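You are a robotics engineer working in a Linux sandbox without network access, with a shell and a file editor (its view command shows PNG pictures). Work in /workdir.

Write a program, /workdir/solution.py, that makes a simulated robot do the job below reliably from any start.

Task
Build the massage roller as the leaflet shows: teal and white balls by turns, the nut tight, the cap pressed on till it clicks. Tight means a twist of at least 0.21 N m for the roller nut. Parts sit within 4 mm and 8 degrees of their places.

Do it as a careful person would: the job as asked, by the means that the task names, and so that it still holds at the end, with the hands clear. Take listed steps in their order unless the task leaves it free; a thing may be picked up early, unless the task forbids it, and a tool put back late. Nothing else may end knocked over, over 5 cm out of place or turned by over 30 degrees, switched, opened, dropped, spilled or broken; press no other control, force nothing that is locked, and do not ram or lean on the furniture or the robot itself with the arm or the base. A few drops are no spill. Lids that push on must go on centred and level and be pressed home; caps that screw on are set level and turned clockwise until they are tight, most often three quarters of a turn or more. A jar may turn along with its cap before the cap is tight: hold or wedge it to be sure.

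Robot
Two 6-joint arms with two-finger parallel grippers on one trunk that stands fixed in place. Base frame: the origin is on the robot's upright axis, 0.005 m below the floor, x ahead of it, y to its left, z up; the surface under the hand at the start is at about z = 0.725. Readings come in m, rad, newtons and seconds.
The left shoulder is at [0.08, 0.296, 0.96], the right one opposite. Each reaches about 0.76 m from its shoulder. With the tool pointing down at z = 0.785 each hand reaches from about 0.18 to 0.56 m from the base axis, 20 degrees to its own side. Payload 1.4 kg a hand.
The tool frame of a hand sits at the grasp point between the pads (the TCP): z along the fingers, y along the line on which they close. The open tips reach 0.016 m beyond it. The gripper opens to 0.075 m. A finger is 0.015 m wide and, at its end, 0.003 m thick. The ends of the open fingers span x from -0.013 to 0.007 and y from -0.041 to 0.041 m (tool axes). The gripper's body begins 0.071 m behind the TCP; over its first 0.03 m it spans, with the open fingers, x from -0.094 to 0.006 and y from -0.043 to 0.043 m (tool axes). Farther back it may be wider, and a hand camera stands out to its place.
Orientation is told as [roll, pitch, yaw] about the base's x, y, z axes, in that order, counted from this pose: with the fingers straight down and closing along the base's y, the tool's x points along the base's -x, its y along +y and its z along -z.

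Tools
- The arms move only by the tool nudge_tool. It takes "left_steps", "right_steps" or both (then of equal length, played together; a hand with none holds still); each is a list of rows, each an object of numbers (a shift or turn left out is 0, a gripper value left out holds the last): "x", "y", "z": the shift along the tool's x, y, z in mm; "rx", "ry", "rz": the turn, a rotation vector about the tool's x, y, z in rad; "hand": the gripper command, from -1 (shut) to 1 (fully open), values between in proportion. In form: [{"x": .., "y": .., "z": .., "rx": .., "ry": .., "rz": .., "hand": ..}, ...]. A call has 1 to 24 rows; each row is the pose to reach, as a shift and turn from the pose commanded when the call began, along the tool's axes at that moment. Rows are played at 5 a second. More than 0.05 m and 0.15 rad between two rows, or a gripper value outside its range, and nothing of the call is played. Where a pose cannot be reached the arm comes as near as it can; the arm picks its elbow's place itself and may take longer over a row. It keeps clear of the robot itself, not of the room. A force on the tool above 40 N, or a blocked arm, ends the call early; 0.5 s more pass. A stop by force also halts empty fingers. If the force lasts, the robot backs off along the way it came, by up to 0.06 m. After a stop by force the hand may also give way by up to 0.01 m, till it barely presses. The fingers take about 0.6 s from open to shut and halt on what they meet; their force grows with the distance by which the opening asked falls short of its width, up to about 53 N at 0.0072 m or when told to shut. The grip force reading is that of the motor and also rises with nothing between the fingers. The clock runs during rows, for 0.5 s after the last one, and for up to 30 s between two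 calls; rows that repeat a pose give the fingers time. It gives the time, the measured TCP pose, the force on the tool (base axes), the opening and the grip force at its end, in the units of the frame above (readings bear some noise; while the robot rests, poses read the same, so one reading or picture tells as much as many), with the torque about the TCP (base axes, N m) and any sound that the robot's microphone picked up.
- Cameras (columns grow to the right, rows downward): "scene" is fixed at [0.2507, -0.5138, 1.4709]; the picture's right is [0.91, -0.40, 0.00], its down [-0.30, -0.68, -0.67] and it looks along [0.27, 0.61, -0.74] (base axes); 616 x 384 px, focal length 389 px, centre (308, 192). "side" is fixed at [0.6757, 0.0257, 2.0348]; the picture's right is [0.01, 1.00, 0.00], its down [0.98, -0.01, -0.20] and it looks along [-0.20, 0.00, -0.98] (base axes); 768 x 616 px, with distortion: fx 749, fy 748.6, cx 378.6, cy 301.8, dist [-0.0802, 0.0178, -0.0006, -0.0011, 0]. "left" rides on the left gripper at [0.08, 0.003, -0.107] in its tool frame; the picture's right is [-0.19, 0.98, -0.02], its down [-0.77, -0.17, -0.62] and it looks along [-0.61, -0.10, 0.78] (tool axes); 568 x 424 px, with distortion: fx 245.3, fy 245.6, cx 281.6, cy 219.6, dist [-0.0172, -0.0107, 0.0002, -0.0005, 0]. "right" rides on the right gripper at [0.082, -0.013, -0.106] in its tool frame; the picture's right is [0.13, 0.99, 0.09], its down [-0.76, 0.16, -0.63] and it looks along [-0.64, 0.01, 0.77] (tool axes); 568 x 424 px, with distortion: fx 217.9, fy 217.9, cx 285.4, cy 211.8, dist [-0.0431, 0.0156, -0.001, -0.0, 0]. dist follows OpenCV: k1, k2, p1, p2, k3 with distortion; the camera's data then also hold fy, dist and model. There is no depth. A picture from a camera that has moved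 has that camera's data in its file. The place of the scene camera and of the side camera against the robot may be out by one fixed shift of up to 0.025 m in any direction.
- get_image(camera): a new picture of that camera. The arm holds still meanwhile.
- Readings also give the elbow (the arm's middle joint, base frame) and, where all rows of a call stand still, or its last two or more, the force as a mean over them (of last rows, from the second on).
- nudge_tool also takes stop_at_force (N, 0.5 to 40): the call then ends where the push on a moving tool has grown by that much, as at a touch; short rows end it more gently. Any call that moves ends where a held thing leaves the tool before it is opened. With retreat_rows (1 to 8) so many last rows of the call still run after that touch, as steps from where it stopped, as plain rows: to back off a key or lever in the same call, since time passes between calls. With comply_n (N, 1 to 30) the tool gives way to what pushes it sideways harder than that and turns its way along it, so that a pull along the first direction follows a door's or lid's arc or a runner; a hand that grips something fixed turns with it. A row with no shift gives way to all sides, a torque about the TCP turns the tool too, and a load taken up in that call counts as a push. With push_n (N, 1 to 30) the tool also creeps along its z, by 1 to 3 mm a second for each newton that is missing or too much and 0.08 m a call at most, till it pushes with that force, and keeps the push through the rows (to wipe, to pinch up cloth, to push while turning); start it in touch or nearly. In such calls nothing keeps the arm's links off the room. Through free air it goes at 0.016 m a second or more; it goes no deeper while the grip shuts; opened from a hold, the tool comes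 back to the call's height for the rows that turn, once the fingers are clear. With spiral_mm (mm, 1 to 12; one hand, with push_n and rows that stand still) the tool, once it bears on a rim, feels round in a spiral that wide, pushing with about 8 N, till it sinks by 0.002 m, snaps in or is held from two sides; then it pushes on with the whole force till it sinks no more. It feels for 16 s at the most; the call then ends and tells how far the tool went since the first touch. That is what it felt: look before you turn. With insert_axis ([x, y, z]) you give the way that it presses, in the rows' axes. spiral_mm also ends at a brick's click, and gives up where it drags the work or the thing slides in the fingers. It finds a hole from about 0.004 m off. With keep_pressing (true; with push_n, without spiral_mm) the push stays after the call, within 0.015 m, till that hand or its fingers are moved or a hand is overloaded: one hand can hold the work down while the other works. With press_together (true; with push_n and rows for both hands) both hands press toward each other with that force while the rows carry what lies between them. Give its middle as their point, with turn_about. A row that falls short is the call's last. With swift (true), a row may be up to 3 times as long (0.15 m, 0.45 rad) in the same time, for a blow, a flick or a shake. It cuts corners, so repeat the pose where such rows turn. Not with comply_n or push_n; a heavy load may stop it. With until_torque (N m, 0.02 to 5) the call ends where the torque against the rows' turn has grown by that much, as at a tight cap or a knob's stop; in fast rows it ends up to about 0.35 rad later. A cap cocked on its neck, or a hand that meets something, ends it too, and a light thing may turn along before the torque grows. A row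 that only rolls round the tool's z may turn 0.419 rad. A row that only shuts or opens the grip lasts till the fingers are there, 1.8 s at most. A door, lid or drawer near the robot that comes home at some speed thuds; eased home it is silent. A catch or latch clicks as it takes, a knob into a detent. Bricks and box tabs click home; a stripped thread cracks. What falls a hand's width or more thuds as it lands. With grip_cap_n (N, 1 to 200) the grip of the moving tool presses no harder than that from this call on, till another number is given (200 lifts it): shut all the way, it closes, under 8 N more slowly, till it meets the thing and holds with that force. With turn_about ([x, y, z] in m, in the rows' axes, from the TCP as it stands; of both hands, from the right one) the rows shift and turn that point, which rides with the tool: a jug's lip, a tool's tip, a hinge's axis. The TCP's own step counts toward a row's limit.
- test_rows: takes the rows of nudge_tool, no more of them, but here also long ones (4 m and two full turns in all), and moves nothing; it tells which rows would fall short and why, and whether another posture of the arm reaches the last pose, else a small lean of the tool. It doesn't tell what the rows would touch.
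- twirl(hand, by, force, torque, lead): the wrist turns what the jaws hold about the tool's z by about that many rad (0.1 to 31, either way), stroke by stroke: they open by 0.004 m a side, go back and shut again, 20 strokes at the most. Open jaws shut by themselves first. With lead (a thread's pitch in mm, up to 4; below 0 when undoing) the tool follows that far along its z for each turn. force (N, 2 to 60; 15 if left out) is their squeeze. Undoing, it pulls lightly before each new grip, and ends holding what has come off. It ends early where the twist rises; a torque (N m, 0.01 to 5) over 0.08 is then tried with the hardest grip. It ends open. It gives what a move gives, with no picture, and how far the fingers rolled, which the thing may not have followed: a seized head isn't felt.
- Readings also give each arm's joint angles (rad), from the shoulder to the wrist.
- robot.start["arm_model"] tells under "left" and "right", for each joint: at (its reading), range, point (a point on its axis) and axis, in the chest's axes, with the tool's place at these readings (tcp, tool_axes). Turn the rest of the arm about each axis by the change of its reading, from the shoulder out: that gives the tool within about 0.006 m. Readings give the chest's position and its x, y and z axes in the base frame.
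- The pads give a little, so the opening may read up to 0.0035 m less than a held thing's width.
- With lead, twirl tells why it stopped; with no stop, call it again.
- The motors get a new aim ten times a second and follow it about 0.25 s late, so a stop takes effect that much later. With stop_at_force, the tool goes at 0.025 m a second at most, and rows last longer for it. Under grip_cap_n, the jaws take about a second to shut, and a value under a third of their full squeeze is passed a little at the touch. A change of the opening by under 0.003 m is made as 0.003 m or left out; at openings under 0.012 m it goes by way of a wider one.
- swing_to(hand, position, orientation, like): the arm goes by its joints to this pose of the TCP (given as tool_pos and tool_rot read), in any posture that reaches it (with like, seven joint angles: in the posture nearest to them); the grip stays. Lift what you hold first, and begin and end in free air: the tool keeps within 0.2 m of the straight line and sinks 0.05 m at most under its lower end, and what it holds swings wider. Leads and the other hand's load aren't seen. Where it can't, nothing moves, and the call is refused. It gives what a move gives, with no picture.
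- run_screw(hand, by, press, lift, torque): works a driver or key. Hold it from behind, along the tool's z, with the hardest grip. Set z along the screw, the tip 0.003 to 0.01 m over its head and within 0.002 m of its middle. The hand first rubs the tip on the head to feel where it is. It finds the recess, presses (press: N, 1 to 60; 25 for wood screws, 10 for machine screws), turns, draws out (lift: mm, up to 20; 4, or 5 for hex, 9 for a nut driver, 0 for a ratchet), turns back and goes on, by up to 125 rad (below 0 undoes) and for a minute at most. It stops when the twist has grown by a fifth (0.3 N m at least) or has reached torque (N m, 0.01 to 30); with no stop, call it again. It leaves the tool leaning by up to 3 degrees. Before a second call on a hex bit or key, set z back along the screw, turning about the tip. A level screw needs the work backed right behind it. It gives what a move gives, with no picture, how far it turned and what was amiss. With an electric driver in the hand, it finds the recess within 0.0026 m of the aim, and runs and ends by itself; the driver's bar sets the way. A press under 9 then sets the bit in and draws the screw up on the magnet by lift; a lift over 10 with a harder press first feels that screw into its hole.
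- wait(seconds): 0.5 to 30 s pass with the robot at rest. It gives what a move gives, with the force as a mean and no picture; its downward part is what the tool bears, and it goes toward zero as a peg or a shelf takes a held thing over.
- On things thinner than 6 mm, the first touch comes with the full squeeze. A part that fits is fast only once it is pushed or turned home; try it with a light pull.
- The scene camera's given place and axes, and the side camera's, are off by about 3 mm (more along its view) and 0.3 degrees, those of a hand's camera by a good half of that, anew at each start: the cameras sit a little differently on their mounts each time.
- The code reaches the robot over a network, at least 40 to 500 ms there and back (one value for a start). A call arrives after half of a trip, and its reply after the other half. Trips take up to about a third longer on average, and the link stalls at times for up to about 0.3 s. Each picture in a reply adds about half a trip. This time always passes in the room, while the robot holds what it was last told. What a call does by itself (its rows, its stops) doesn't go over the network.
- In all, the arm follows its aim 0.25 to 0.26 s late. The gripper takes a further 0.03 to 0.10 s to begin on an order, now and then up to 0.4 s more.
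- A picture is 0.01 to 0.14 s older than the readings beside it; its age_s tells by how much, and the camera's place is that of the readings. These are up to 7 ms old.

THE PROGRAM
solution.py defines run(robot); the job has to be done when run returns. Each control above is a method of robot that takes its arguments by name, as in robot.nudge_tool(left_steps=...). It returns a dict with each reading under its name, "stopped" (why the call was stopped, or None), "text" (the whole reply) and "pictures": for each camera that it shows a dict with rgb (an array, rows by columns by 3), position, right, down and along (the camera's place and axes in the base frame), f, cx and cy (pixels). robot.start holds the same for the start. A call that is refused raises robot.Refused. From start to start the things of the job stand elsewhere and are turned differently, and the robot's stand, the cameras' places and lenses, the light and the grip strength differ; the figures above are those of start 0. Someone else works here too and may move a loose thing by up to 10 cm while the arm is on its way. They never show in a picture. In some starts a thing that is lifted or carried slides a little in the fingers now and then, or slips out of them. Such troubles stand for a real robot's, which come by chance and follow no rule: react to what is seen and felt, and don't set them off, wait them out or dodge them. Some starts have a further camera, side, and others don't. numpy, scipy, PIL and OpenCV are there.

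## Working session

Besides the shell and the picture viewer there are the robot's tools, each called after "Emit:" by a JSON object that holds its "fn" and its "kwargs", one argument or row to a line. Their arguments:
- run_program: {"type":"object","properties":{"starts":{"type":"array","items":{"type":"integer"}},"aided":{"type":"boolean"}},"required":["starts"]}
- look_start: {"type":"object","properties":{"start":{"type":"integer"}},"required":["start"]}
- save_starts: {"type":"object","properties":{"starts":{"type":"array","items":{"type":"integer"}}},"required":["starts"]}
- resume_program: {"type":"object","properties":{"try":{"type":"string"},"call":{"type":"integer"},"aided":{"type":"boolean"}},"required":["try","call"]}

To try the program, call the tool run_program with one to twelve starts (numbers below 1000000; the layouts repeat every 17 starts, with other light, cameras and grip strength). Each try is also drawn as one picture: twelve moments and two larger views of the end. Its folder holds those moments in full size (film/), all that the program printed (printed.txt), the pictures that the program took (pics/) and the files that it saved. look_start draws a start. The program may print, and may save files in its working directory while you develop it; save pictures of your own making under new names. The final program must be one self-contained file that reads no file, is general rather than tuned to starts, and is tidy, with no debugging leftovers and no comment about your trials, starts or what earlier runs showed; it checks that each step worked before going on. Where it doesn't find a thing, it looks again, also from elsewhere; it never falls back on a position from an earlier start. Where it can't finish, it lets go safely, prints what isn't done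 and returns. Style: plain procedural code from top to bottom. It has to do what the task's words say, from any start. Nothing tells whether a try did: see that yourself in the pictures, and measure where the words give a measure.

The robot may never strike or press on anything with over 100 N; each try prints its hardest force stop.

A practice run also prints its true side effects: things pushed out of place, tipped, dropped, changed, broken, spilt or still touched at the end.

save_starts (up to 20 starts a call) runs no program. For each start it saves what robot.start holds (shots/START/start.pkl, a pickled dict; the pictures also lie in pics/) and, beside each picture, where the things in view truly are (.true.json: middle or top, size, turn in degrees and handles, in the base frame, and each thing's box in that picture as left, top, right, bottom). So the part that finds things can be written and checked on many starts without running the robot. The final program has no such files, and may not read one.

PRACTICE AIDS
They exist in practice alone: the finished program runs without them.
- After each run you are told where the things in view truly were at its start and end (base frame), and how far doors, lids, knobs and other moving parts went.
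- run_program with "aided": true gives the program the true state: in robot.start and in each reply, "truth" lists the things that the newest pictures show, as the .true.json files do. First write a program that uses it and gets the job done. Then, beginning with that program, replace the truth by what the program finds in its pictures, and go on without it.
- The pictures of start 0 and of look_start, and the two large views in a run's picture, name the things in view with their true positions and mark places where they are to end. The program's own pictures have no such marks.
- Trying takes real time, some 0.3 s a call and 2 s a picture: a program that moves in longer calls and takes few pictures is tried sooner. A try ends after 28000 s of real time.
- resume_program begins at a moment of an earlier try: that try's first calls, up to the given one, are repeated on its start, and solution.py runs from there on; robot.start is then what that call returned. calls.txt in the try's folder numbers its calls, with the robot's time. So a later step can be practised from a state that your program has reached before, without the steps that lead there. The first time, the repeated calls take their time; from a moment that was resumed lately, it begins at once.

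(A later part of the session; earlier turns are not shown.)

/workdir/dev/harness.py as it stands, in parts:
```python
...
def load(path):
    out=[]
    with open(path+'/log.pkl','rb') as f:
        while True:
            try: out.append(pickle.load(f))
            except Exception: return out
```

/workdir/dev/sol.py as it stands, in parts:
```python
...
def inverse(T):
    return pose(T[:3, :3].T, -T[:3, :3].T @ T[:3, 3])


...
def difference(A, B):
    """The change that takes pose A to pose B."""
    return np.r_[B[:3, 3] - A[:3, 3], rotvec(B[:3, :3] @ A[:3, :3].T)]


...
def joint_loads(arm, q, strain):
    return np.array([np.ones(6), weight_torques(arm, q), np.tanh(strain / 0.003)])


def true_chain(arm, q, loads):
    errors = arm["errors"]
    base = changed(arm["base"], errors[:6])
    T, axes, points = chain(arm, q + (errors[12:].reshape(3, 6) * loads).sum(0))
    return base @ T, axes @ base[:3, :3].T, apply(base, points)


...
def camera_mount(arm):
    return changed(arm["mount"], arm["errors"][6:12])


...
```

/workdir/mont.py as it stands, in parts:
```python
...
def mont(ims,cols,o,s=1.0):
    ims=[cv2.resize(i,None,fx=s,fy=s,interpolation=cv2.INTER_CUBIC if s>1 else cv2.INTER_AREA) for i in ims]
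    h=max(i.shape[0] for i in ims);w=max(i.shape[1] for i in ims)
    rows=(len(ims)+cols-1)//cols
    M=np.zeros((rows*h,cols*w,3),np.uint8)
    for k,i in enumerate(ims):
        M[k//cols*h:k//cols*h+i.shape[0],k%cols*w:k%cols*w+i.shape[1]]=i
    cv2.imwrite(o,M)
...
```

```bash
cd /workdir; cat > dev/t4.py <<'E'
from sol import *
import pickle,sys
sys.path.insert(0,'/workdir');from mont import mont
A,V=pickle.load(open('runs/009_start2/log.pkl','rb'));a=A['left']
f=lambda v:' '.join('%5.1f'%x for x in v)
F=[v for v in V if v['tag']=='fine']
T,ax,pt=true_chain(a,F[0]['q'],joint_loads(a,F[0]['q'],np.zeros(6)));Jc=np.vstack([np.cross(ax,T[:3,3]-pt).T,ax.T])
X=inverse(camera_mount(a))
for p,v in zip(F,F[1:]):
    d=difference(p['T']@X,v['T']@X)
    print('u',f((v['aim']-p['q'])[[0,1,3,4]]*1e3),'| read',f((v['q']-p['q'])*1e3),'| true',f(np.linalg.solve(Jc,d)*1e3),'| tcp',f(d[:3]),'| model',f(d[:3]-(true_chain(a,v['q'],joint_loads(a,v['q'],v['q']-v['aim']))[0]-true_chain(a,p['q'],joint_loads(a,p['q'],p['q']-p['aim']))[0])[:3,3]))
print((a['errors'][12:]*1e3).reshape(3,6).round(1))
mont([cv2.rotate(v['rgb'][...,::-1],cv2.ROTATE_180) for v in V if v['tag']=='other'],3,'v/a.png',1)
E
python3 dev/t4.py
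```

```text
u   0.0   0.0  11.9 -11.8 | read   0.5  -0.4   0.1   4.6  -3.3  -0.3 | true   1.1   1.1  -2.7   7.3   1.2   1.3 | tcp  -1.1   0.1  -0.2 | model  -0.4   0.6  -0.2
u   0.0   0.0 -16.6 -17.8 | read  -0.0   0.8  -0.3  -2.5  -7.5   1.0 | true  -0.1  -0.9   2.1  -3.8  -6.4  -0.1 | tcp  -0.2  -1.1   0.1 | model   0.5  -0.2   0.6
u   0.0   0.0 -15.2 -15.5 | read   0.2  -0.4   0.7  -1.6   0.4   0.1 | true  -0.2   0.4  -0.8   0.0  -0.8  -0.1 | tcp   0.2  -0.1   0.1 | model   0.0   0.1  -0.2
u   0.0   0.0 -20.3  11.6 | read  -0.8   0.1  -1.2  -3.3   3.4  -0.9 | true  -0.2  -0.1   0.3  -5.4  -0.2  -0.2 | tcp   1.1  -0.5   0.4 | model  -0.3  -0.7  -0.1
u   0.0   0.0 -10.1  11.8 | read   0.0   0.3   0.5  -4.4   3.6   0.5 | true  -0.2   0.2  -0.5  -3.6   3.0  -0.3 | tcp   1.2   0.1   0.3 | model   0.3   0.3   0.3
u   0.0   0.0  18.8  -8.0 | read   1.1  -1.2   0.5  10.1  -1.6   0.4 | true  -0.7  -1.0   2.4   7.8  -0.9  -0.9 | tcp  -2.1   1.4  -0.9 | model  -0.4   1.2  -1.0
u   0.0   0.0 -11.7  10.9 | read  -0.8   0.7  -0.3  -5.5   1.5  -0.8 | true   0.8   1.0  -2.5  -2.5   0.9   0.9 | tcp   1.0  -0.8   0.5 | model   0.1  -1.4   0.8
u   0.0   0.0  15.6  -7.7 | read   0.5   0.3  -0.1   4.8  -2.9   0.6 | true  -0.1  -0.2   0.6   3.5  -0.2  -0.1 | tcp  -0.8   0.5  -0.3 | model  -0.2   1.0  -0.2
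u   0.0   0.0 -17.3 -11.4 | read  -0.6   0.1   0.0  -2.1  -0.3  -0.2 | true   0.1  -0.0   0.1  -0.9   0.0   0.3 | tcp   0.1  -0.1   0.1 | model   0.1  -0.9   0.2
u   0.0   0.0  12.4  13.1 | read   0.5  -0.0   0.1   7.4   3.3  -0.2 | true  -0.2  -0.8   1.8   4.1  -0.3  -0.4 | tcp  -1.2   0.8  -0.5 | model   0.0   0.9  -0.2
u   0.0   0.0 -11.0  -6.9 | read   0.5  -0.2   0.3  -5.1  -1.5   0.6 | true  -0.6   0.1  -0.3  -3.1  -0.7  -0.5 | tcp   0.8  -0.2   0.3 | model   0.4  -0.1   0.1
u   0.0   0.0   9.7  15.3 | read  -0.4  -0.6  -0.2   2.3   5.4  -0.7 | true   1.3   1.0  -2.1   1.8   5.2   1.2 | tcp   0.2   0.1   0.1 | model  -0.5  -0.6  -0.4
u   0.0   0.0 -13.5 -18.2 | read   0.2   0.1   0.1  -2.0  -5.7  -0.4 | true  -0.5  -0.5   1.1  -0.9  -1.3  -0.5 | tcp  -0.0   0.1  -0.1 | model   0.6   0.5   0.2
u   0.0   0.0 -21.6  -9.0 | read  -2.0   0.0  -0.4 -12.1  -0.2  -1.0 | true  -0.6  -0.6   1.3 -14.1  -1.9  -0.4 | tcp   2.6  -1.4   0.9 | model  -0.9  -1.6  -0.1
u   0.0   0.0  16.8 -10.1 | read  -0.6   0.0   0.7   3.1  -1.6  -0.3 | true   0.6   1.0  -2.3   4.9   0.2   0.4 | tcp  -0.6   0.0  -0.1 | model  -0.2   0.3   0.1
u   0.0   0.0 -16.5  17.1 | read  -0.2  -0.2  -0.4  -1.0   4.9   1.3 | true  -0.1  -0.5   1.1  -1.1  -0.0   0.2 | tcp  -0.0   0.0  -0.0 | model   0.3  -0.2  -0.1
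u   0.0   0.0  16.6  -5.5 | read  -0.4   0.2  -0.0   1.2  -3.1  -0.2 | true   0.1  -0.2   0.2   0.3   0.1   0.1 | tcp  -0.1   0.0  -0.0 | model  -0.7  -0.0   0.0
u   0.0   0.0   9.9  -5.6 | read   0.9   0.5  -0.2   1.3  -0.0   0.5 | true  -0.1   0.1  -0.0   1.3  -0.1  -0.2 | tcp  -0.3   0.2  -0.1 | model   0.4   0.9   0.2
u   0.0   0.0  -8.3   6.7 | read  -0.6  -0.3   0.8  -1.6   1.8  -1.2 | true  -0.1  -0.3   0.6  -0.4  -0.1   0.1 | tcp  -0.0   0.1  -0.0 | model   0.1  -0.9   0.1
u   0.0   0.0   8.5 -11.0 | read   1.6   0.3  -0.8   1.7  -2.0   0.8 | true   0.2   0.1  -0.2   0.2   0.2   0.2 | tcp  -0.0  -0.1   0.0 | model   0.2   1.5  -0.1
u   0.0   0.0  -8.3  16.6 | read  -0.9   0.2   0.0  -0.1   4.3   1.0 | true  -0.1   0.2  -0.5   0.4  -0.1  -0.2 | tcp   0.0   0.0   0.0 | model  -0.0  -1.7   0.3
u   0.0   0.0  -9.1 -18.0 | read  -0.2  -0.2   0.7  -1.7  -5.6  -0.6 | true  -0.7  -0.0   0.1  -0.1  -2.1  -0.8 | tcp   0.0   0.0  -0.0 | model   0.0   0.5  -0.1
u   0.0   0.0  20.8  14.4 | read  -1.0  -0.1  -0.2   4.0   3.5  -0.5 | true   0.9   0.0   0.1   2.1   1.1   0.8 | tcp  -0.6  -0.0  -0.2 | model  -0.9  -0.7  -0.3
u   0.0   0.0 -10.3  -8.9 | read   0.9   0.3  -0.7  -0.3  -2.0   0.5 | true  -0.0   0.7  -1.7   1.6  -0.1   0.0 | tcp   0.1  -0.1   0.1 | model   1.0   0.6   0.3
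u   0.0   0.0 -16.7  -8.5 | read  -0.6  -0.3   0.3  -1.8  -1.1   0.6 | true  -0.7  -0.5   1.2  -2.4  -0.8  -0.6 | tcp   0.3   0.1   0.0 | model  -0.3  -0.4  -0.2
u   0.0   0.0 -13.1  -5.8 | read  -0.7   0.1   0.1  -2.0   0.0  -0.4 | true   0.4  -0.5   1.1  -3.0   0.6   0.6 | tcp   0.3  -0.3   0.1 | model  -0.3  -0.5   0.1
u   0.0   0.0  18.4  -6.8 | read   0.3  -0.0   0.6   0.1  -0.3  -0.8 | true  -0.0  -0.2   0.4  -0.4  -0.0  -0.1 | tcp  -0.0   0.0  -0.0 | model  -0.2   0.8  -0.1
u   0.0   0.0  11.0  15.9 | read   0.3  -0.3  -0.2   0.1   5.0   0.2 | true   0.1   1.4  -3.2   2.9   1.3  -0.1 | tcp   0.2   0.0   0.1 | model   0.2   0.0  -0.1
u   0.0   0.0  19.7   5.7 | read   1.6  -0.1   0.2   0.1   0.3  -0.7 | true   0.0  -0.8   2.0  -1.8   0.2   0.1 | tcp  -0.1   0.1  -0.1 | model   0.5   1.1  -0.0
u   0.0   0.0  10.9   9.9 | read   0.9  -0.2  -0.4   4.0   0.2   1.4 | true  -0.1   0.2  -0.6   3.7  -0.3  -0.2 | tcp  -0.6   0.4  -0.2 | model   0.2   0.2  -0.1
u   0.0   0.0 -10.8  11.7 | read  -0.5   0.1   0.1  -7.0   1.4  -0.7 | true  -0.7  -0.7   1.7  -7.4   0.8  -0.8 | tcp   1.3  -0.2   0.3 | model   0.0  -0.7   0.1
u  15.8  22.7   0.0   0.0 | read   9.2   2.0  -0.2  -0.3  -3.4   0.5 | true   7.2  -0.2   0.3  -0.4   1.5   1.6 | tcp  -1.6  -2.9  -0.0 | model  -0.0   0.7   0.2
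u  -5.0 -28.5   0.0   0.0 | read  -4.4  -4.7  -0.3   1.4   1.4   0.2 | true   0.1  -0.6  -0.7   0.6   0.1   0.1 | tcp   0.1  -0.1   0.5 | model  -0.3  -1.2  -0.6
u  12.2  29.2   0.0   0.0 | read   5.0   8.0   0.1  -1.3  -0.4  -0.0 | true  -0.2   5.0  -1.3   1.2  -0.5  -0.2 | tcp  -0.3   0.2  -2.1 | model   0.2   1.2   0.5
u  -4.2  20.9   0.0   0.0 | read  -4.4   0.3   0.4  -0.1  -1.0  -0.6 | true  -0.1  -0.4   0.8  -0.7  -0.1  -0.1 | tcp  -0.0   0.1  -0.0 | model  -0.1  -0.8   0.3
u  -9.8  25.0   0.0   0.0 | read  -6.3   1.4   1.2  -0.5  -0.0   0.3 | true  -4.1   3.1  -2.1   1.9   0.3   0.2 | tcp   0.9   1.8  -0.9 | model   0.3  -0.1   0.1
u -12.6  21.4   0.0   0.0 | read  -8.0   1.3   0.2   0.2   0.0  -0.5 | true  -7.8   1.3   1.3  -1.1  -0.3  -0.5 | tcp   1.6   3.5  -0.9 | model   0.0  -0.0  -0.2
u  12.0 -37.5   0.0   0.0 | read   5.7  -5.1  -2.6   2.3  -0.2  -0.6 | true   0.2  -2.8   0.6  -0.0   0.3   0.3 | tcp   0.1  -0.1   1.1 | model  -0.1   0.4  -0.8
u   3.4 -29.3   0.0   0.0 | read  -0.2   0.0  -0.1  -0.0   0.0  -0.1 | true   0.2   0.2  -0.5   0.4   0.2   0.1 | tcp   0.0  -0.1   0.0 | model  -0.2   0.1  -0.0
u   9.4  22.1   0.0   0.0 | read   4.3   3.0   0.7  -0.5   0.5   1.5 | true   3.5   0.3  -0.8   0.7  -0.5  -0.5 | tcp  -0.8  -1.6   0.0 | model   0.2   0.0   0.6
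u  -2.4 -26.4   0.0   0.0 | read  -2.5  -2.4  -0.5   0.1  -0.2  -0.2 | true   0.1  -0.0   0.0  -0.0   0.1   0.1 | tcp  -0.0  -0.0  -0.0 | model  -0.1   0.0  -0.2
u  -6.5  26.7   0.0   0.0 | read  -2.5   1.6   2.2  -1.7   0.2   0.2 | true  -0.1   0.2  -0.5   0.5  -0.1  -0.1 | tcp   0.0   0.0   0.0 | model   0.1  -0.0   0.3
u   8.1 -32.4   0.0   0.0 | read   4.3  -1.6  -2.2   1.7  -0.3  -0.3 | true   0.0  -0.1   0.3  -0.3   0.0   0.1 | tcp  -0.0  -0.0  -0.0 | model   0.0  -0.1  -0.2
[[-49.    3.6   7.5  24.6 -16.4  -9.2]
 [  0.    0.8  -0.9   7.9   3.    0. ]
 [  2.7   1.1   0.1   1.6   1.8   0.9]]
```

View /workdir/v/a.png

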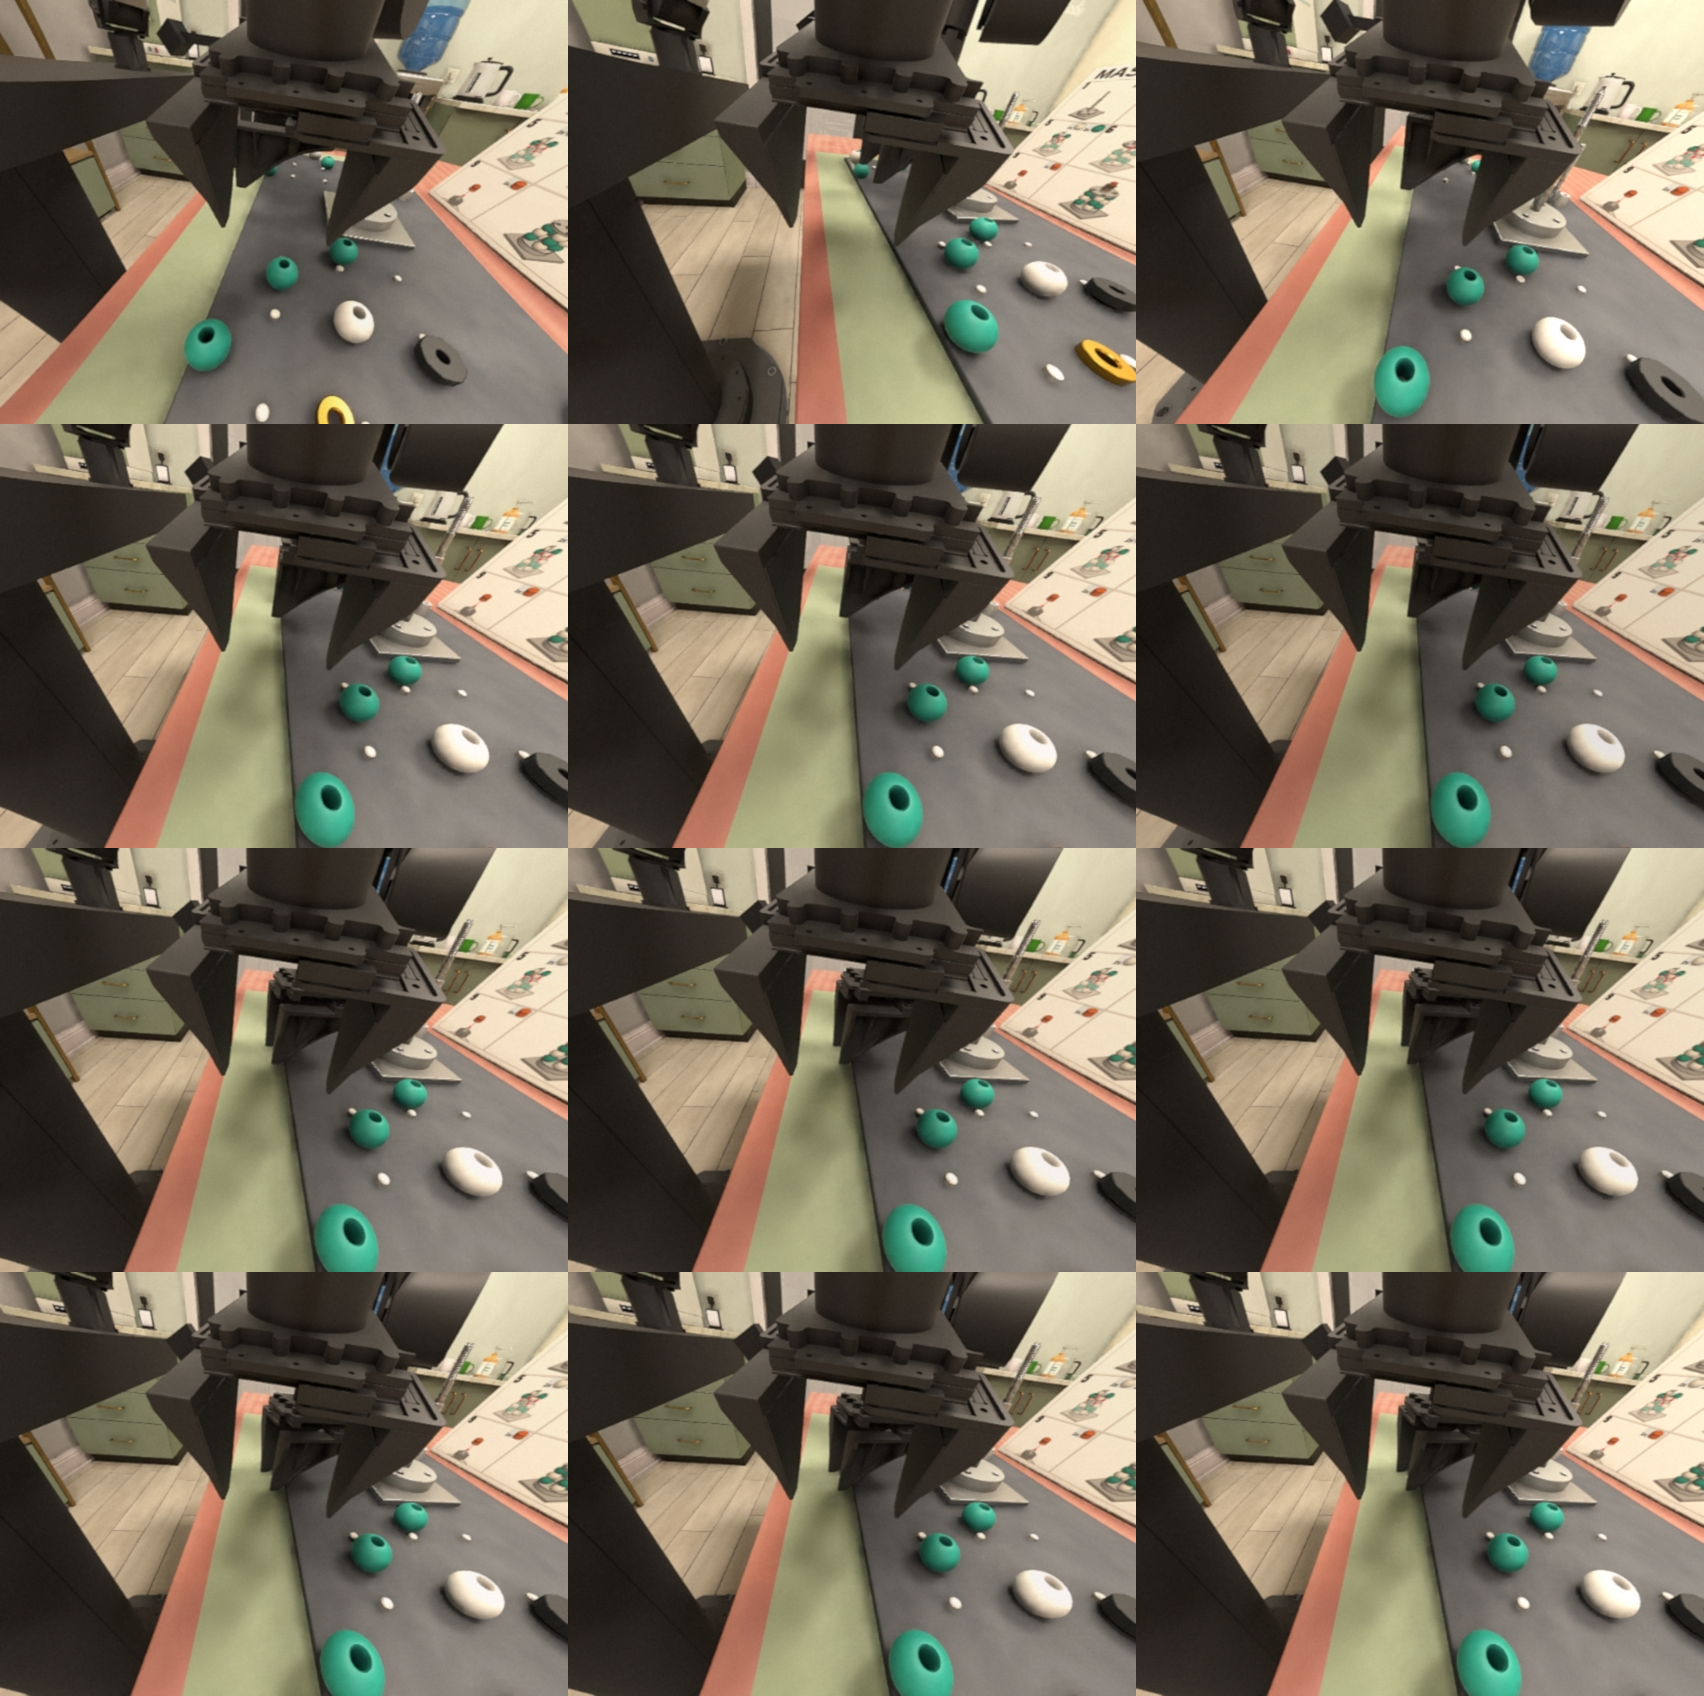

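```bash
cd /workdir && ls -la . src dev runs && cat build.sh
```

```text
.:
total 56
drwxr-xr-x  9 agent agent 4096 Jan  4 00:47 .
drwxr-xr-x 22 root  root  4096 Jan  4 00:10 ..
-rwxr-xr-x  1 agent agent   51 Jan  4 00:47 build.sh
-rw-r--r--  1 agent agent  245 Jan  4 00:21 crop.py
drwxr-xr-x  3 agent agent 4096 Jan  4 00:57 dev
-rw-r--r--  1 agent agent  552 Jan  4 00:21 mont.py
drwxr-xr-x  2 agent agent 4096 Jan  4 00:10 pics
drwxr-xr-x 12 agent agent 4096 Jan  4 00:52 runs
drwxr-xr-x 19 agent agent 4096 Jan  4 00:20 shots
-rw-r--r--  1 agent agent 2185 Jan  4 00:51 solution.py
drwxr-xr-x  2 agent agent 4096 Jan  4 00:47 src
drwxr-xr-x  3 agent agent 4096 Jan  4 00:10 start0
drwxr-xr-x  2 agent agent 4096 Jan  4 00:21 v

dev:
total 96
drwxr-xr-x 3 agent agent  4096 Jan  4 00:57 .
drwxr-xr-x 9 agent agent  4096 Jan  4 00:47 ..
drwxr-xr-x 2 agent agent  4096 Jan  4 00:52 __pycache__
-rw-r--r-- 1 agent agent   570 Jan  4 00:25 an1.py
-rw-r--r-- 1 agent agent   478 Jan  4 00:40 an2.py
-rw-r--r-- 1 agent agent  1475 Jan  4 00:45 an3.py
-rw-r--r-- 1 agent agent  1727 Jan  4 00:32 ba.py
-rw-r--r-- 1 agent agent   617 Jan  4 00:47 harness.py
-rw-r--r-- 1 agent agent  1048 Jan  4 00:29 init.py
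-rw-r--r-- 1 agent agent  1707 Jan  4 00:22 kin.py
-rw-r--r-- 1 agent agent   368 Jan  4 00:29 rect.py
-rw-r--r-- 1 agent agent  1941 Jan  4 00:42 rob.py
-rw-r--r-- 1 agent agent 21410 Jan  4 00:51 sol.py
-rw-r--r-- 1 agent agent  1073 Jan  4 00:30 t1.py
-rw-r--r-- 1 agent agent  1859 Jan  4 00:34 t2.py
-rw-r--r-- 1 agent agent   359 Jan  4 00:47 t3.py
-rw-r--r-- 1 agent agent   878 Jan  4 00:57 t4.py
-rw-r--r-- 1 agent agent  7440 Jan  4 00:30 trk.py

runs:
total 48
drwxr-xr-x 12 agent agent 4096 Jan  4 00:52 .
drwxr-xr-x  9 agent agent 4096 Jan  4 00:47 ..
drwxr-xr-x  4 agent agent 4096 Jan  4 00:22 002_start0
drwxr-xr-x  4 agent agent 4096 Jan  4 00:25 003_start0
drwxr-xr-x  4 agent agent 4096 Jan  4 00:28 004_start0
drwxr-xr-x  4 agent agent 4096 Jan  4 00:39 005_start0
drwxr-xr-x  4 agent agent 4096 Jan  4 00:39 005_start1
drwxr-xr-x  4 agent agent 4096 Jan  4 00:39 005_start2
drwxr-xr-x  4 agent agent 4096 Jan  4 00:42 006_start0
drwxr-xr-x  4 agent agent 4096 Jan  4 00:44 007_start0
drwxr-xr-x  4 agent agent 4096 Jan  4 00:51 008_start2
drwxr-xr-x  4 agent agent 4096 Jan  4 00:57 009_start2

src:
total 44
drwxr-xr-x 2 agent agent 4096 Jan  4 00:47 .
drwxr-xr-x 9 agent agent 4096 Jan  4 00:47 ..
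-rw-r--r-- 1 agent agent 1134 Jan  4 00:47 00_head.py
-rw-r--r-- 1 agent agent 1978 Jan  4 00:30 10_geom.py
-rw-r--r-- 1 agent agent 2043 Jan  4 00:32 20_kin.py
-rw-r--r-- 1 agent agent 9991 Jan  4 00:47 30_pictures.py
-rw-r--r-- 1 agent agent 4299 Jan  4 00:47 40_arms.py
-rw-r--r-- 1 agent agent 1965 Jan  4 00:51 50_motion.py
#!/bin/bash
cd /workdir; cat src/*.py > dev/sol.py
```

```bash
cd /workdir && cat src/00_head.py src/10_geom.py src/20_kin.py src/30_pictures.py
```

```text
"""Builds the massage roller: four rods, three layers of balls, top disc, washer, nut and cap.

Lengths are in mm and angles in rad. Places are told in the frame of the kit's board: the origin
lies on the board's top under the centre post, x points away from the robot, y to its left, z up.
The hands' cameras are located against the board in every picture; that also calibrates the arms,
whose own readings are some degrees out.
"""
import itertools

import cv2
import numpy as np
from scipy.spatial import ConvexHull
from scipy.spatial.transform import Rotation

# ---------------------------------------------------------------- the kit's dimensions

BOARD = (-165.0, 145.0, 250.0)      # near edge, far edge, half width
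MAT = (-235.0, 155.0, 310.0)
MAT_Z, TABLE_Z = -6.8, -8.0
PEGS = np.array([(x, y, 5.8) for y in (-225, -165, -105, 105, 165, 225) for x in (-110, -48, 14.7)
                 if y < 0 or x < 0])
SOCKETS = np.array([(100.0, y, 23.2) for y in (90, 135, 180, 225)])
FOOT_HALF, FOOT_TOP = 54.2, 10.1    # the square foot of the roller's base
DRUM_RADIUS, DRUM_TOP = 40.0, 24.0  # the round part with the rods' holes


# ---------------------------------------------------------------- geometry

UP = np.array([0.0, 0.0, 1.0])
FINGERS_DOWN = np.diag([-1.0, 1.0, -1.0])


def vec(*values):
    return np.array(values, float)


def norm(v):
    return np.linalg.norm(v, axis=-1)


def unit(v):
    v = np.asarray(v, float)
    return v / np.maximum(np.linalg.norm(v, axis=-1, keepdims=True), 1e-12)


def rot(v):
    return cv2.Rodrigues(np.asarray(v, float))[0]


def rotvec(R):
    return Rotation.from_matrix(R).as_rotvec()


def pose(R, p):
    T = np.eye(4)
    T[:3, :3], T[:3, 3] = R, p
    return T


def inverse(T):
    return pose(T[:3, :3].T, -T[:3, :3].T @ T[:3, 3])


def apply(T, points):
    return np.asarray(points, float) @ T[:3, :3].T + T[:3, 3]


def shifted(T, shift):
    return pose(T[:3, :3], T[:3, 3] + shift)


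def changed(T, change):
    """The pose after a shift and a turn about its own origin (six numbers, outer axes)."""
    return pose(rot(change[3:]) @ T[:3, :3], T[:3, 3] + change[:3])


def difference(A, B):
    """The change that takes pose A to pose B."""
    return np.r_[B[:3, 3] - A[:3, 3], rotvec(B[:3, :3] @ A[:3, :3].T)]


def from_axes(axes, metres):
    u, _, v = np.linalg.svd(np.array(axes, float).T)
    return pose(u @ v, 1000 * np.array(metres, float))


def wrap(angle, period=2 * np.pi):
    return (angle + period / 2) % period - period / 2


def across(axis):
    """Two unit vectors square to the axis and to each other."""
    a = unit(np.cross(vec(0, 1, 0) if abs(axis[1]) < 0.9 else vec(1, 0, 0), axis))
    return a, np.cross(axis, a)


def circle(centre, axis, radius, count):
    a, b = across(axis)
    t = np.arange(count)[:, None] * 2 * np.pi / count
    return centre + radius * (np.cos(t) * a + np.sin(t) * b)


def slopes(function, x, steps):
    """A function's value and its Jacobian by finite differences."""
    value = function(x)
    return value, np.array([(function(x + d) - value) / d.sum() for d in np.diag(steps)]).T


# ---------------------------------------------------------------- the arms' kinematics

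JOINTS = [0, 1, 3, 4, 5, 6]                        # the seven readings include one dummy
LINK_MASS = np.array([1.3, 0.9, 0.45, 0.4, 0.6])   # kg, rough: only shapes the sag model


def read_pose(reply, hand):
    R = Rotation.from_euler("xyz", reply[hand + "_tool_rot"]).as_matrix() @ FINGERS_DOWN
    return pose(R, 1000 * np.array(reply[hand + "_tool_pos"]))


def chain(arm, q):
    """Tool pose, joint axes and joint points at these joint angles (base frame)."""
    R, t, axes, points = np.eye(3), np.zeros(3), [], []
    for axis, point, angle in zip(arm["axes"], arm["points"], q - arm["at"]):
        axes.append(R @ axis)
        points.append(R @ point + t)
        R = R @ rot(axis * angle)
        t = points[-1] - R @ point
    return pose(R, t) @ arm["tool"], np.array(axes), np.array(points)


def forward(arm, q):
    return chain(arm, q)[0]


def jacobian(arm, q):
    T, axes, points = chain(arm, q)
    return np.vstack([np.cross(axes, T[:3, 3] - points).T, axes.T])


def joints_for(arm, goal, q):
    """Joint angles near q at which the tool reads as goal; None if there are none."""
    scale = np.repeat([1e-3, 1.0], 3)
    for _ in range(25):
        T, axes, points = chain(arm, q)
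        miss = difference(T, goal) * scale
        if np.abs(miss).max() < 2e-6:
            return q
        J = np.vstack([np.cross(axes, T[:3, 3] - points).T * 1e-3, axes.T])
        step = np.linalg.solve(J.T @ J + 1e-6 * np.eye(6), J.T @ miss)
        q = np.clip(q + step * min(1.0, 0.5 / max(np.abs(step).max(), 1e-9)), *arm["range"].T)
    return None


def weight_torques(arm, q):
    """The torque of the arm's own weight about each joint, N m."""
    T, axes, points = chain(arm, q)
    centres = np.vstack([(points[1:-1] + points[2:]) / 2, apply(T, vec(-40, 0, -95))])
    return np.array([np.cross(LINK_MASS[max(j - 1, 0):] @ (centres[max(j - 1, 0):] - points[j]), -0.00981 * UP) @ axes[j]
                     for j in range(6)])


# ---------------------------------------------------------------- pictures

LUMA = np.float32([0.3, 0.5, 0.2])


def make_view(picture):
    rgb = np.asarray(picture["rgb"], np.float32)
    return {"rgb": rgb, "grey": rgb @ LUMA, "free": np.ones(rgb.shape[:2], np.uint8),
            "f": vec(picture["f"], picture.get("fy", picture["f"])),
            "c": vec(picture["cx"], picture["cy"]) - 0.5,
            "dist": np.array(picture.get("dist", np.zeros(5)), float),
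            "read": from_axes([picture[k] for k in ("right", "down", "along")], picture["position"])}


def project(view, points, T=None):
    T = view["T"] if T is None else T
    p = (np.asarray(points, float) - T[:3, 3]) @ T[:3, :3]
    depth = np.maximum(p[..., 2], np.hypot(p[..., 0], p[..., 1]) / 2.6 + 1e-6)
    x, y = p[..., 0] / depth, p[..., 1] / depth
    k1, k2, p1, p2 = view["dist"][:4]
    r = np.minimum(x * x + y * y, 3.2)
    k = 1 + r * (k1 + r * k2)
    return np.stack([x * k + 2 * p1 * x * y + p2 * (r + 2 * x * x),
                     y * k + p1 * (r + 2 * y * y) + 2 * p2 * x * y], -1) * view["f"] + view["c"]


def rays(view, pixels):
    ideal = ((np.asarray(pixels, float) - view["c"]) / view["f"]).reshape(-1, 1, 2)
    xy = cv2.undistortPoints(ideal, np.eye(3), view["dist"])[:, 0]
    return unit(np.c_[xy, np.ones(len(xy))] @ view["T"][:3, :3].T)


def on_level(view, pixels, z):
    """Where the rays of these pixels reach the height z."""
    eye, d = view["T"][:3, 3], rays(view, pixels)
    return eye + d * ((z - eye[2]) / np.minimum(d[:, 2], -1e-3))[:, None]


def sample(image, pixels):
    flat = np.asarray(pixels, np.float32).reshape(-1, 2)
    grid = np.resize(flat, (len(flat) // 512 + 1, 512, 2))
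    values = cv2.remap(image, grid, None, cv2.INTER_LINEAR, borderMode=cv2.BORDER_REPLICATE)
    return values.reshape(-1, *image.shape[2:])[:len(flat)].reshape(pixels.shape[:-1] + image.shape[2:])


def in_sight(view, pixels, margin=4):
    """Which pixels lie in the picture and are not covered by a hand."""
    size = np.array(view["grey"].shape[::-1])
    return ((pixels > margin) & (pixels < size - 1 - margin)).all(-1) & (sample(view["free"], pixels) > 0)


def profiles(view, pixels, normals, offsets):
    """The colours across an edge, averaged over three pixels along it."""
    line = pixels[:, None] + offsets[None, :, None] * normals[:, None]
    along = (normals[:, ::-1] * [1, -1])[:, None]
    return sum(sample(view["rgb"], line + k * along) for k in (-1, 0, 1)) / 3


def rise(signal):
    """The smoothed slope of profiles; entry i belongs to sample i + 2."""
    return signal[:, 4:] + signal[:, 3:-1] - signal[:, 1:-3] - signal[:, :-4]


def summit(curves, index):
    """The fraction of a step by which each curve's peak lies off index, and whether it is a peak."""
    rows = np.arange(len(curves))
    a, b, c = curves[rows, index - 1], curves[rows, index], curves[rows, index + 1]
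    return 0.5 * (a - c) / np.minimum(a - 2 * b + c, -1e-6), (b >= a) & (b >= c)


# ---------------------------------------------------------------- locating a camera against the board

def bright_spots(view):
    """Small bright spots on an even, dark ground (column, row, area): the board's pegs among them."""
    grey = cv2.GaussianBlur(view["grey"], (0, 0), 0.7)
    ground = cv2.medianBlur(np.uint8(grey), 41).astype(np.float32)
    lift = grey - ground
    peaks = (grey >= cv2.dilate(grey, np.ones((7, 7)))) & (lift > np.maximum(20, 0.25 * ground)) & (ground < 185)
    spots = []
    for y, x in zip(*np.nonzero(peaks & (view["free"] > 0))):
        y0, x0 = max(y - 24, 0), max(x - 24, 0)
        patch = (grey[y0:y + 25, x0:x + 25] - ground[y, x]) / lift[y, x]
        labels = cv2.connectedComponents(np.uint8(patch > 0.3))[1]
        blob = labels == labels[y - y0, x - x0]
        if blob[[0, -1]].any() or blob[:, [0, -1]].any() or patch[blob].max() > 1.0001:
            continue
        ring = cv2.dilate(np.uint8(blob), np.ones((7, 7))) > cv2.dilate(np.uint8(blob), np.ones((3, 3)))
        if patch[ring].std() < 0.16:
            m = cv2.moments(np.clip(patch - 0.5, 0, 0.3) * blob)
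            spots.append((x0 + m["m10"] / m["m00"], y0 + m["m01"] / m["m00"], (patch[blob] > 0.5).sum()))
    return np.array(spots).reshape(-1, 3)


def match_pegs(view, spots, reach):
    """The pegs that show as spots of the right size, and those spots."""
    pixels = project(view, PEGS)
    a, b = project(view, PEGS + (4, 0, 0)) - pixels, project(view, PEGS + (0, 4, 0)) - pixels
    area = np.pi * np.abs(a[:, 0] * b[:, 1] - a[:, 1] * b[:, 0])[:, None]
    spots = np.vstack([spots, (-999, -999, 0)])
    gaps = norm(pixels[:, None] - spots[:, :2]) + 999 * ((spots[:, 2] < 0.5 * area) | (spots[:, 2] > 2 * area + 14))
    found = gaps.min(1) < reach
    return PEGS[found], spots[gaps.argmin(1)[found], :2]


def board_lines(eye):
    """Points on the outlines seen from eye, their directions, and their sort: board, mat or metal."""
    lines = []
    for sort, (near, far, half) in enumerate((BOARD, MAT, (-FOOT_HALF, FOOT_HALF, FOOT_HALF))):
        corners = np.array([(far, -half, 0), (far, half, 0), (near, half, 0), (near, -half, 0)])
        for k, (a, b) in enumerate(zip(corners, np.roll(corners, -1, 0))):
            facing = np.cross(b - a, UP) @ (eye - a) > 0
            if (sort == 1 and k == 0) or (sort == 2 and facing):
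                continue
            z = (MAT_Z if facing else 0.0, MAT_Z, FOOT_TOP)[sort]
            points = np.linspace(a, b, int(norm(b - a) / (5, 8, 4)[sort]))[1:-1] + z * UP
            lines.append(np.c_[points, np.tile(unit(b - a), (len(points), 1)), np.full(len(points), sort)])
    for socket in SOCKETS:
        out = circle(0, UP, 1, 16)
        out = out[out @ (socket - eye) > 0]
        lines.append(np.c_[socket + 7.9 * out, np.cross(UP, out), np.full(len(out), 2)])
    lines = np.vstack(lines)
    for z in (FOOT_TOP, DRUM_TOP):
        over = lines[:, :3] + (eye - lines[:, :3]) * ((z - lines[:, 2]) / (eye[2] - lines[:, 2]))[:, None]
        lines = lines[norm(over[:, :2]) > DRUM_RADIUS + 4]
    return lines[:, :3], lines[:, 3:6], lines[:, 6].astype(int)


def board_colour(view):
    pixels = project(view, np.mgrid[-150:140:12, -240:241:12, 0:1].reshape(3, -1).T)
    pixels = pixels[in_sight(view, pixels)]
    return np.median(sample(view["rgb"], pixels), 0) + 1 if len(pixels) > 9 else np.full(3, 100.0)


def match_lines(view, reach):
    """Outline points with an edge within reach pixels: point, edge pixel, normal and its spread."""
    points, directions, sort = board_lines(view["T"][:3, 3])
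    pixels = project(view, points)
    normals = unit(project(view, points + 0.1 * directions) - pixels)[:, ::-1] * [-1, 1]
    offsets = np.arange(-reach - 3, reach + 3.01, 0.5)
    colours = profiles(view, pixels, normals, offsets)
    signal = np.einsum("nsc,nc->ns", colours, np.array([LUMA, (2, -1.3, -0.7), -LUMA])[sort])
    slope, rows = rise(signal), np.arange(len(points))
    index = slope[:, 4:-4].argmax(1) + 4
    fraction, is_peak = summit(slope, index)
    step = signal[rows, index + 8] - signal[rows, index - 4]
    darker = np.minimum(colours[rows, index + 8] @ LUMA, colours[rows, index - 4] @ LUMA) / (board_colour(view) @ LUMA)
    good = in_sight(view, pixels) & is_peak & (step > 18) & (slope[rows, index] > 0.6 * step)
    good &= np.where(sort == 1, darker > 1.1, (darker > 0.6) & (darker < 1.5))
    found = pixels + (offsets[index + 2] + 0.5 * fraction)[:, None] * normals
    return points[good], found[good], normals[good], vec(0.4, 0.9, 0.7)[sort[good]]


def track_board(view, spots, guess, reaches):
    """Fits the camera's pose to the board from a guess; returns how much of the board agrees."""
    view["T"], prior = guess, np.diag(np.repeat([1 / 20, 1 / 0.08], 3) ** 2)
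    for reach in reaches:
        points, found, normals, spread = match_lines(view, reach)
        pegs, seen = match_pegs(view, spots, 1.5 * reach)
        worth = np.r_[np.ones(len(points)), np.full(2 * len(pegs), 6)]
        points, found = np.vstack([points, pegs, pegs]), np.vstack([found, seen, seen])
        normals = np.vstack([normals, np.repeat(np.eye(2), len(pegs), 0)])
        spread = np.r_[spread, np.full(2 * len(pegs), 0.2)]
        for _ in range(3):
            T = view["T"]
            miss, J = slopes(lambda x: ((project(view, points, changed(T, x)) - found) * normals).sum(1),
                             np.zeros(6), np.repeat([0.01, 1e-4], 3))
            weight = 1 / (spread * (1 + (miss / (0.25 * reach)) ** 2)) ** 2
            view["certainty"] = J.T @ (J * weight[:, None]) + prior
            view["T"] = changed(T, -np.linalg.solve(view["certainty"], J.T @ (weight * miss) + prior @ difference(guess, T)))
    return worth[np.abs(miss) < 0.7].sum()


def search_board(view, level):
    """Finds the board knowing only its rough height, by laying the pegs' pattern over the spots."""
    spots = bright_spots(view)
    if len(spots) < 4:
        return 0
    read = view["T"] = view["read"]
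    marks = on_level(view, spots[:, :2], level) - read[:3, 3]
    marks = marks[norm(marks) < 750]
    guesses = []
    for yaw, scale in itertools.product(np.arange(-0.36, 0.37, 0.06), np.arange(0.82, 1.19, 0.06)):
        turned = scale * marks @ rot(yaw * UP).T
        eyes = (PEGS[:, None] - turned).reshape(-1, 3)
        gaps = norm(eyes[:, None, None] + turned[None, None] - PEGS[None, :, None]).min(2, initial=99)
        for eye, fit in zip(eyes, np.exp(-(gaps / 9) ** 2).sum(1)):
            guesses.append((fit, pose(rot(yaw * UP) @ read[:3, :3], eye)))
    best, tried = (0, read), []
    for _, guess in sorted(guesses, key=lambda g: -g[0])[:400]:
        if len(tried) < 16 and all(norm(guess[:3, 3] - eye) > 25 for eye in tried):
            tried.append(guess[:3, 3])
            best = max(best, (track_board(view, spots, guess, (8, 8, 8, 5, 3, 2)), view["T"]), key=lambda b: b[0])
    return track_board(view, spots, best[1], (5, 3, 2))
```

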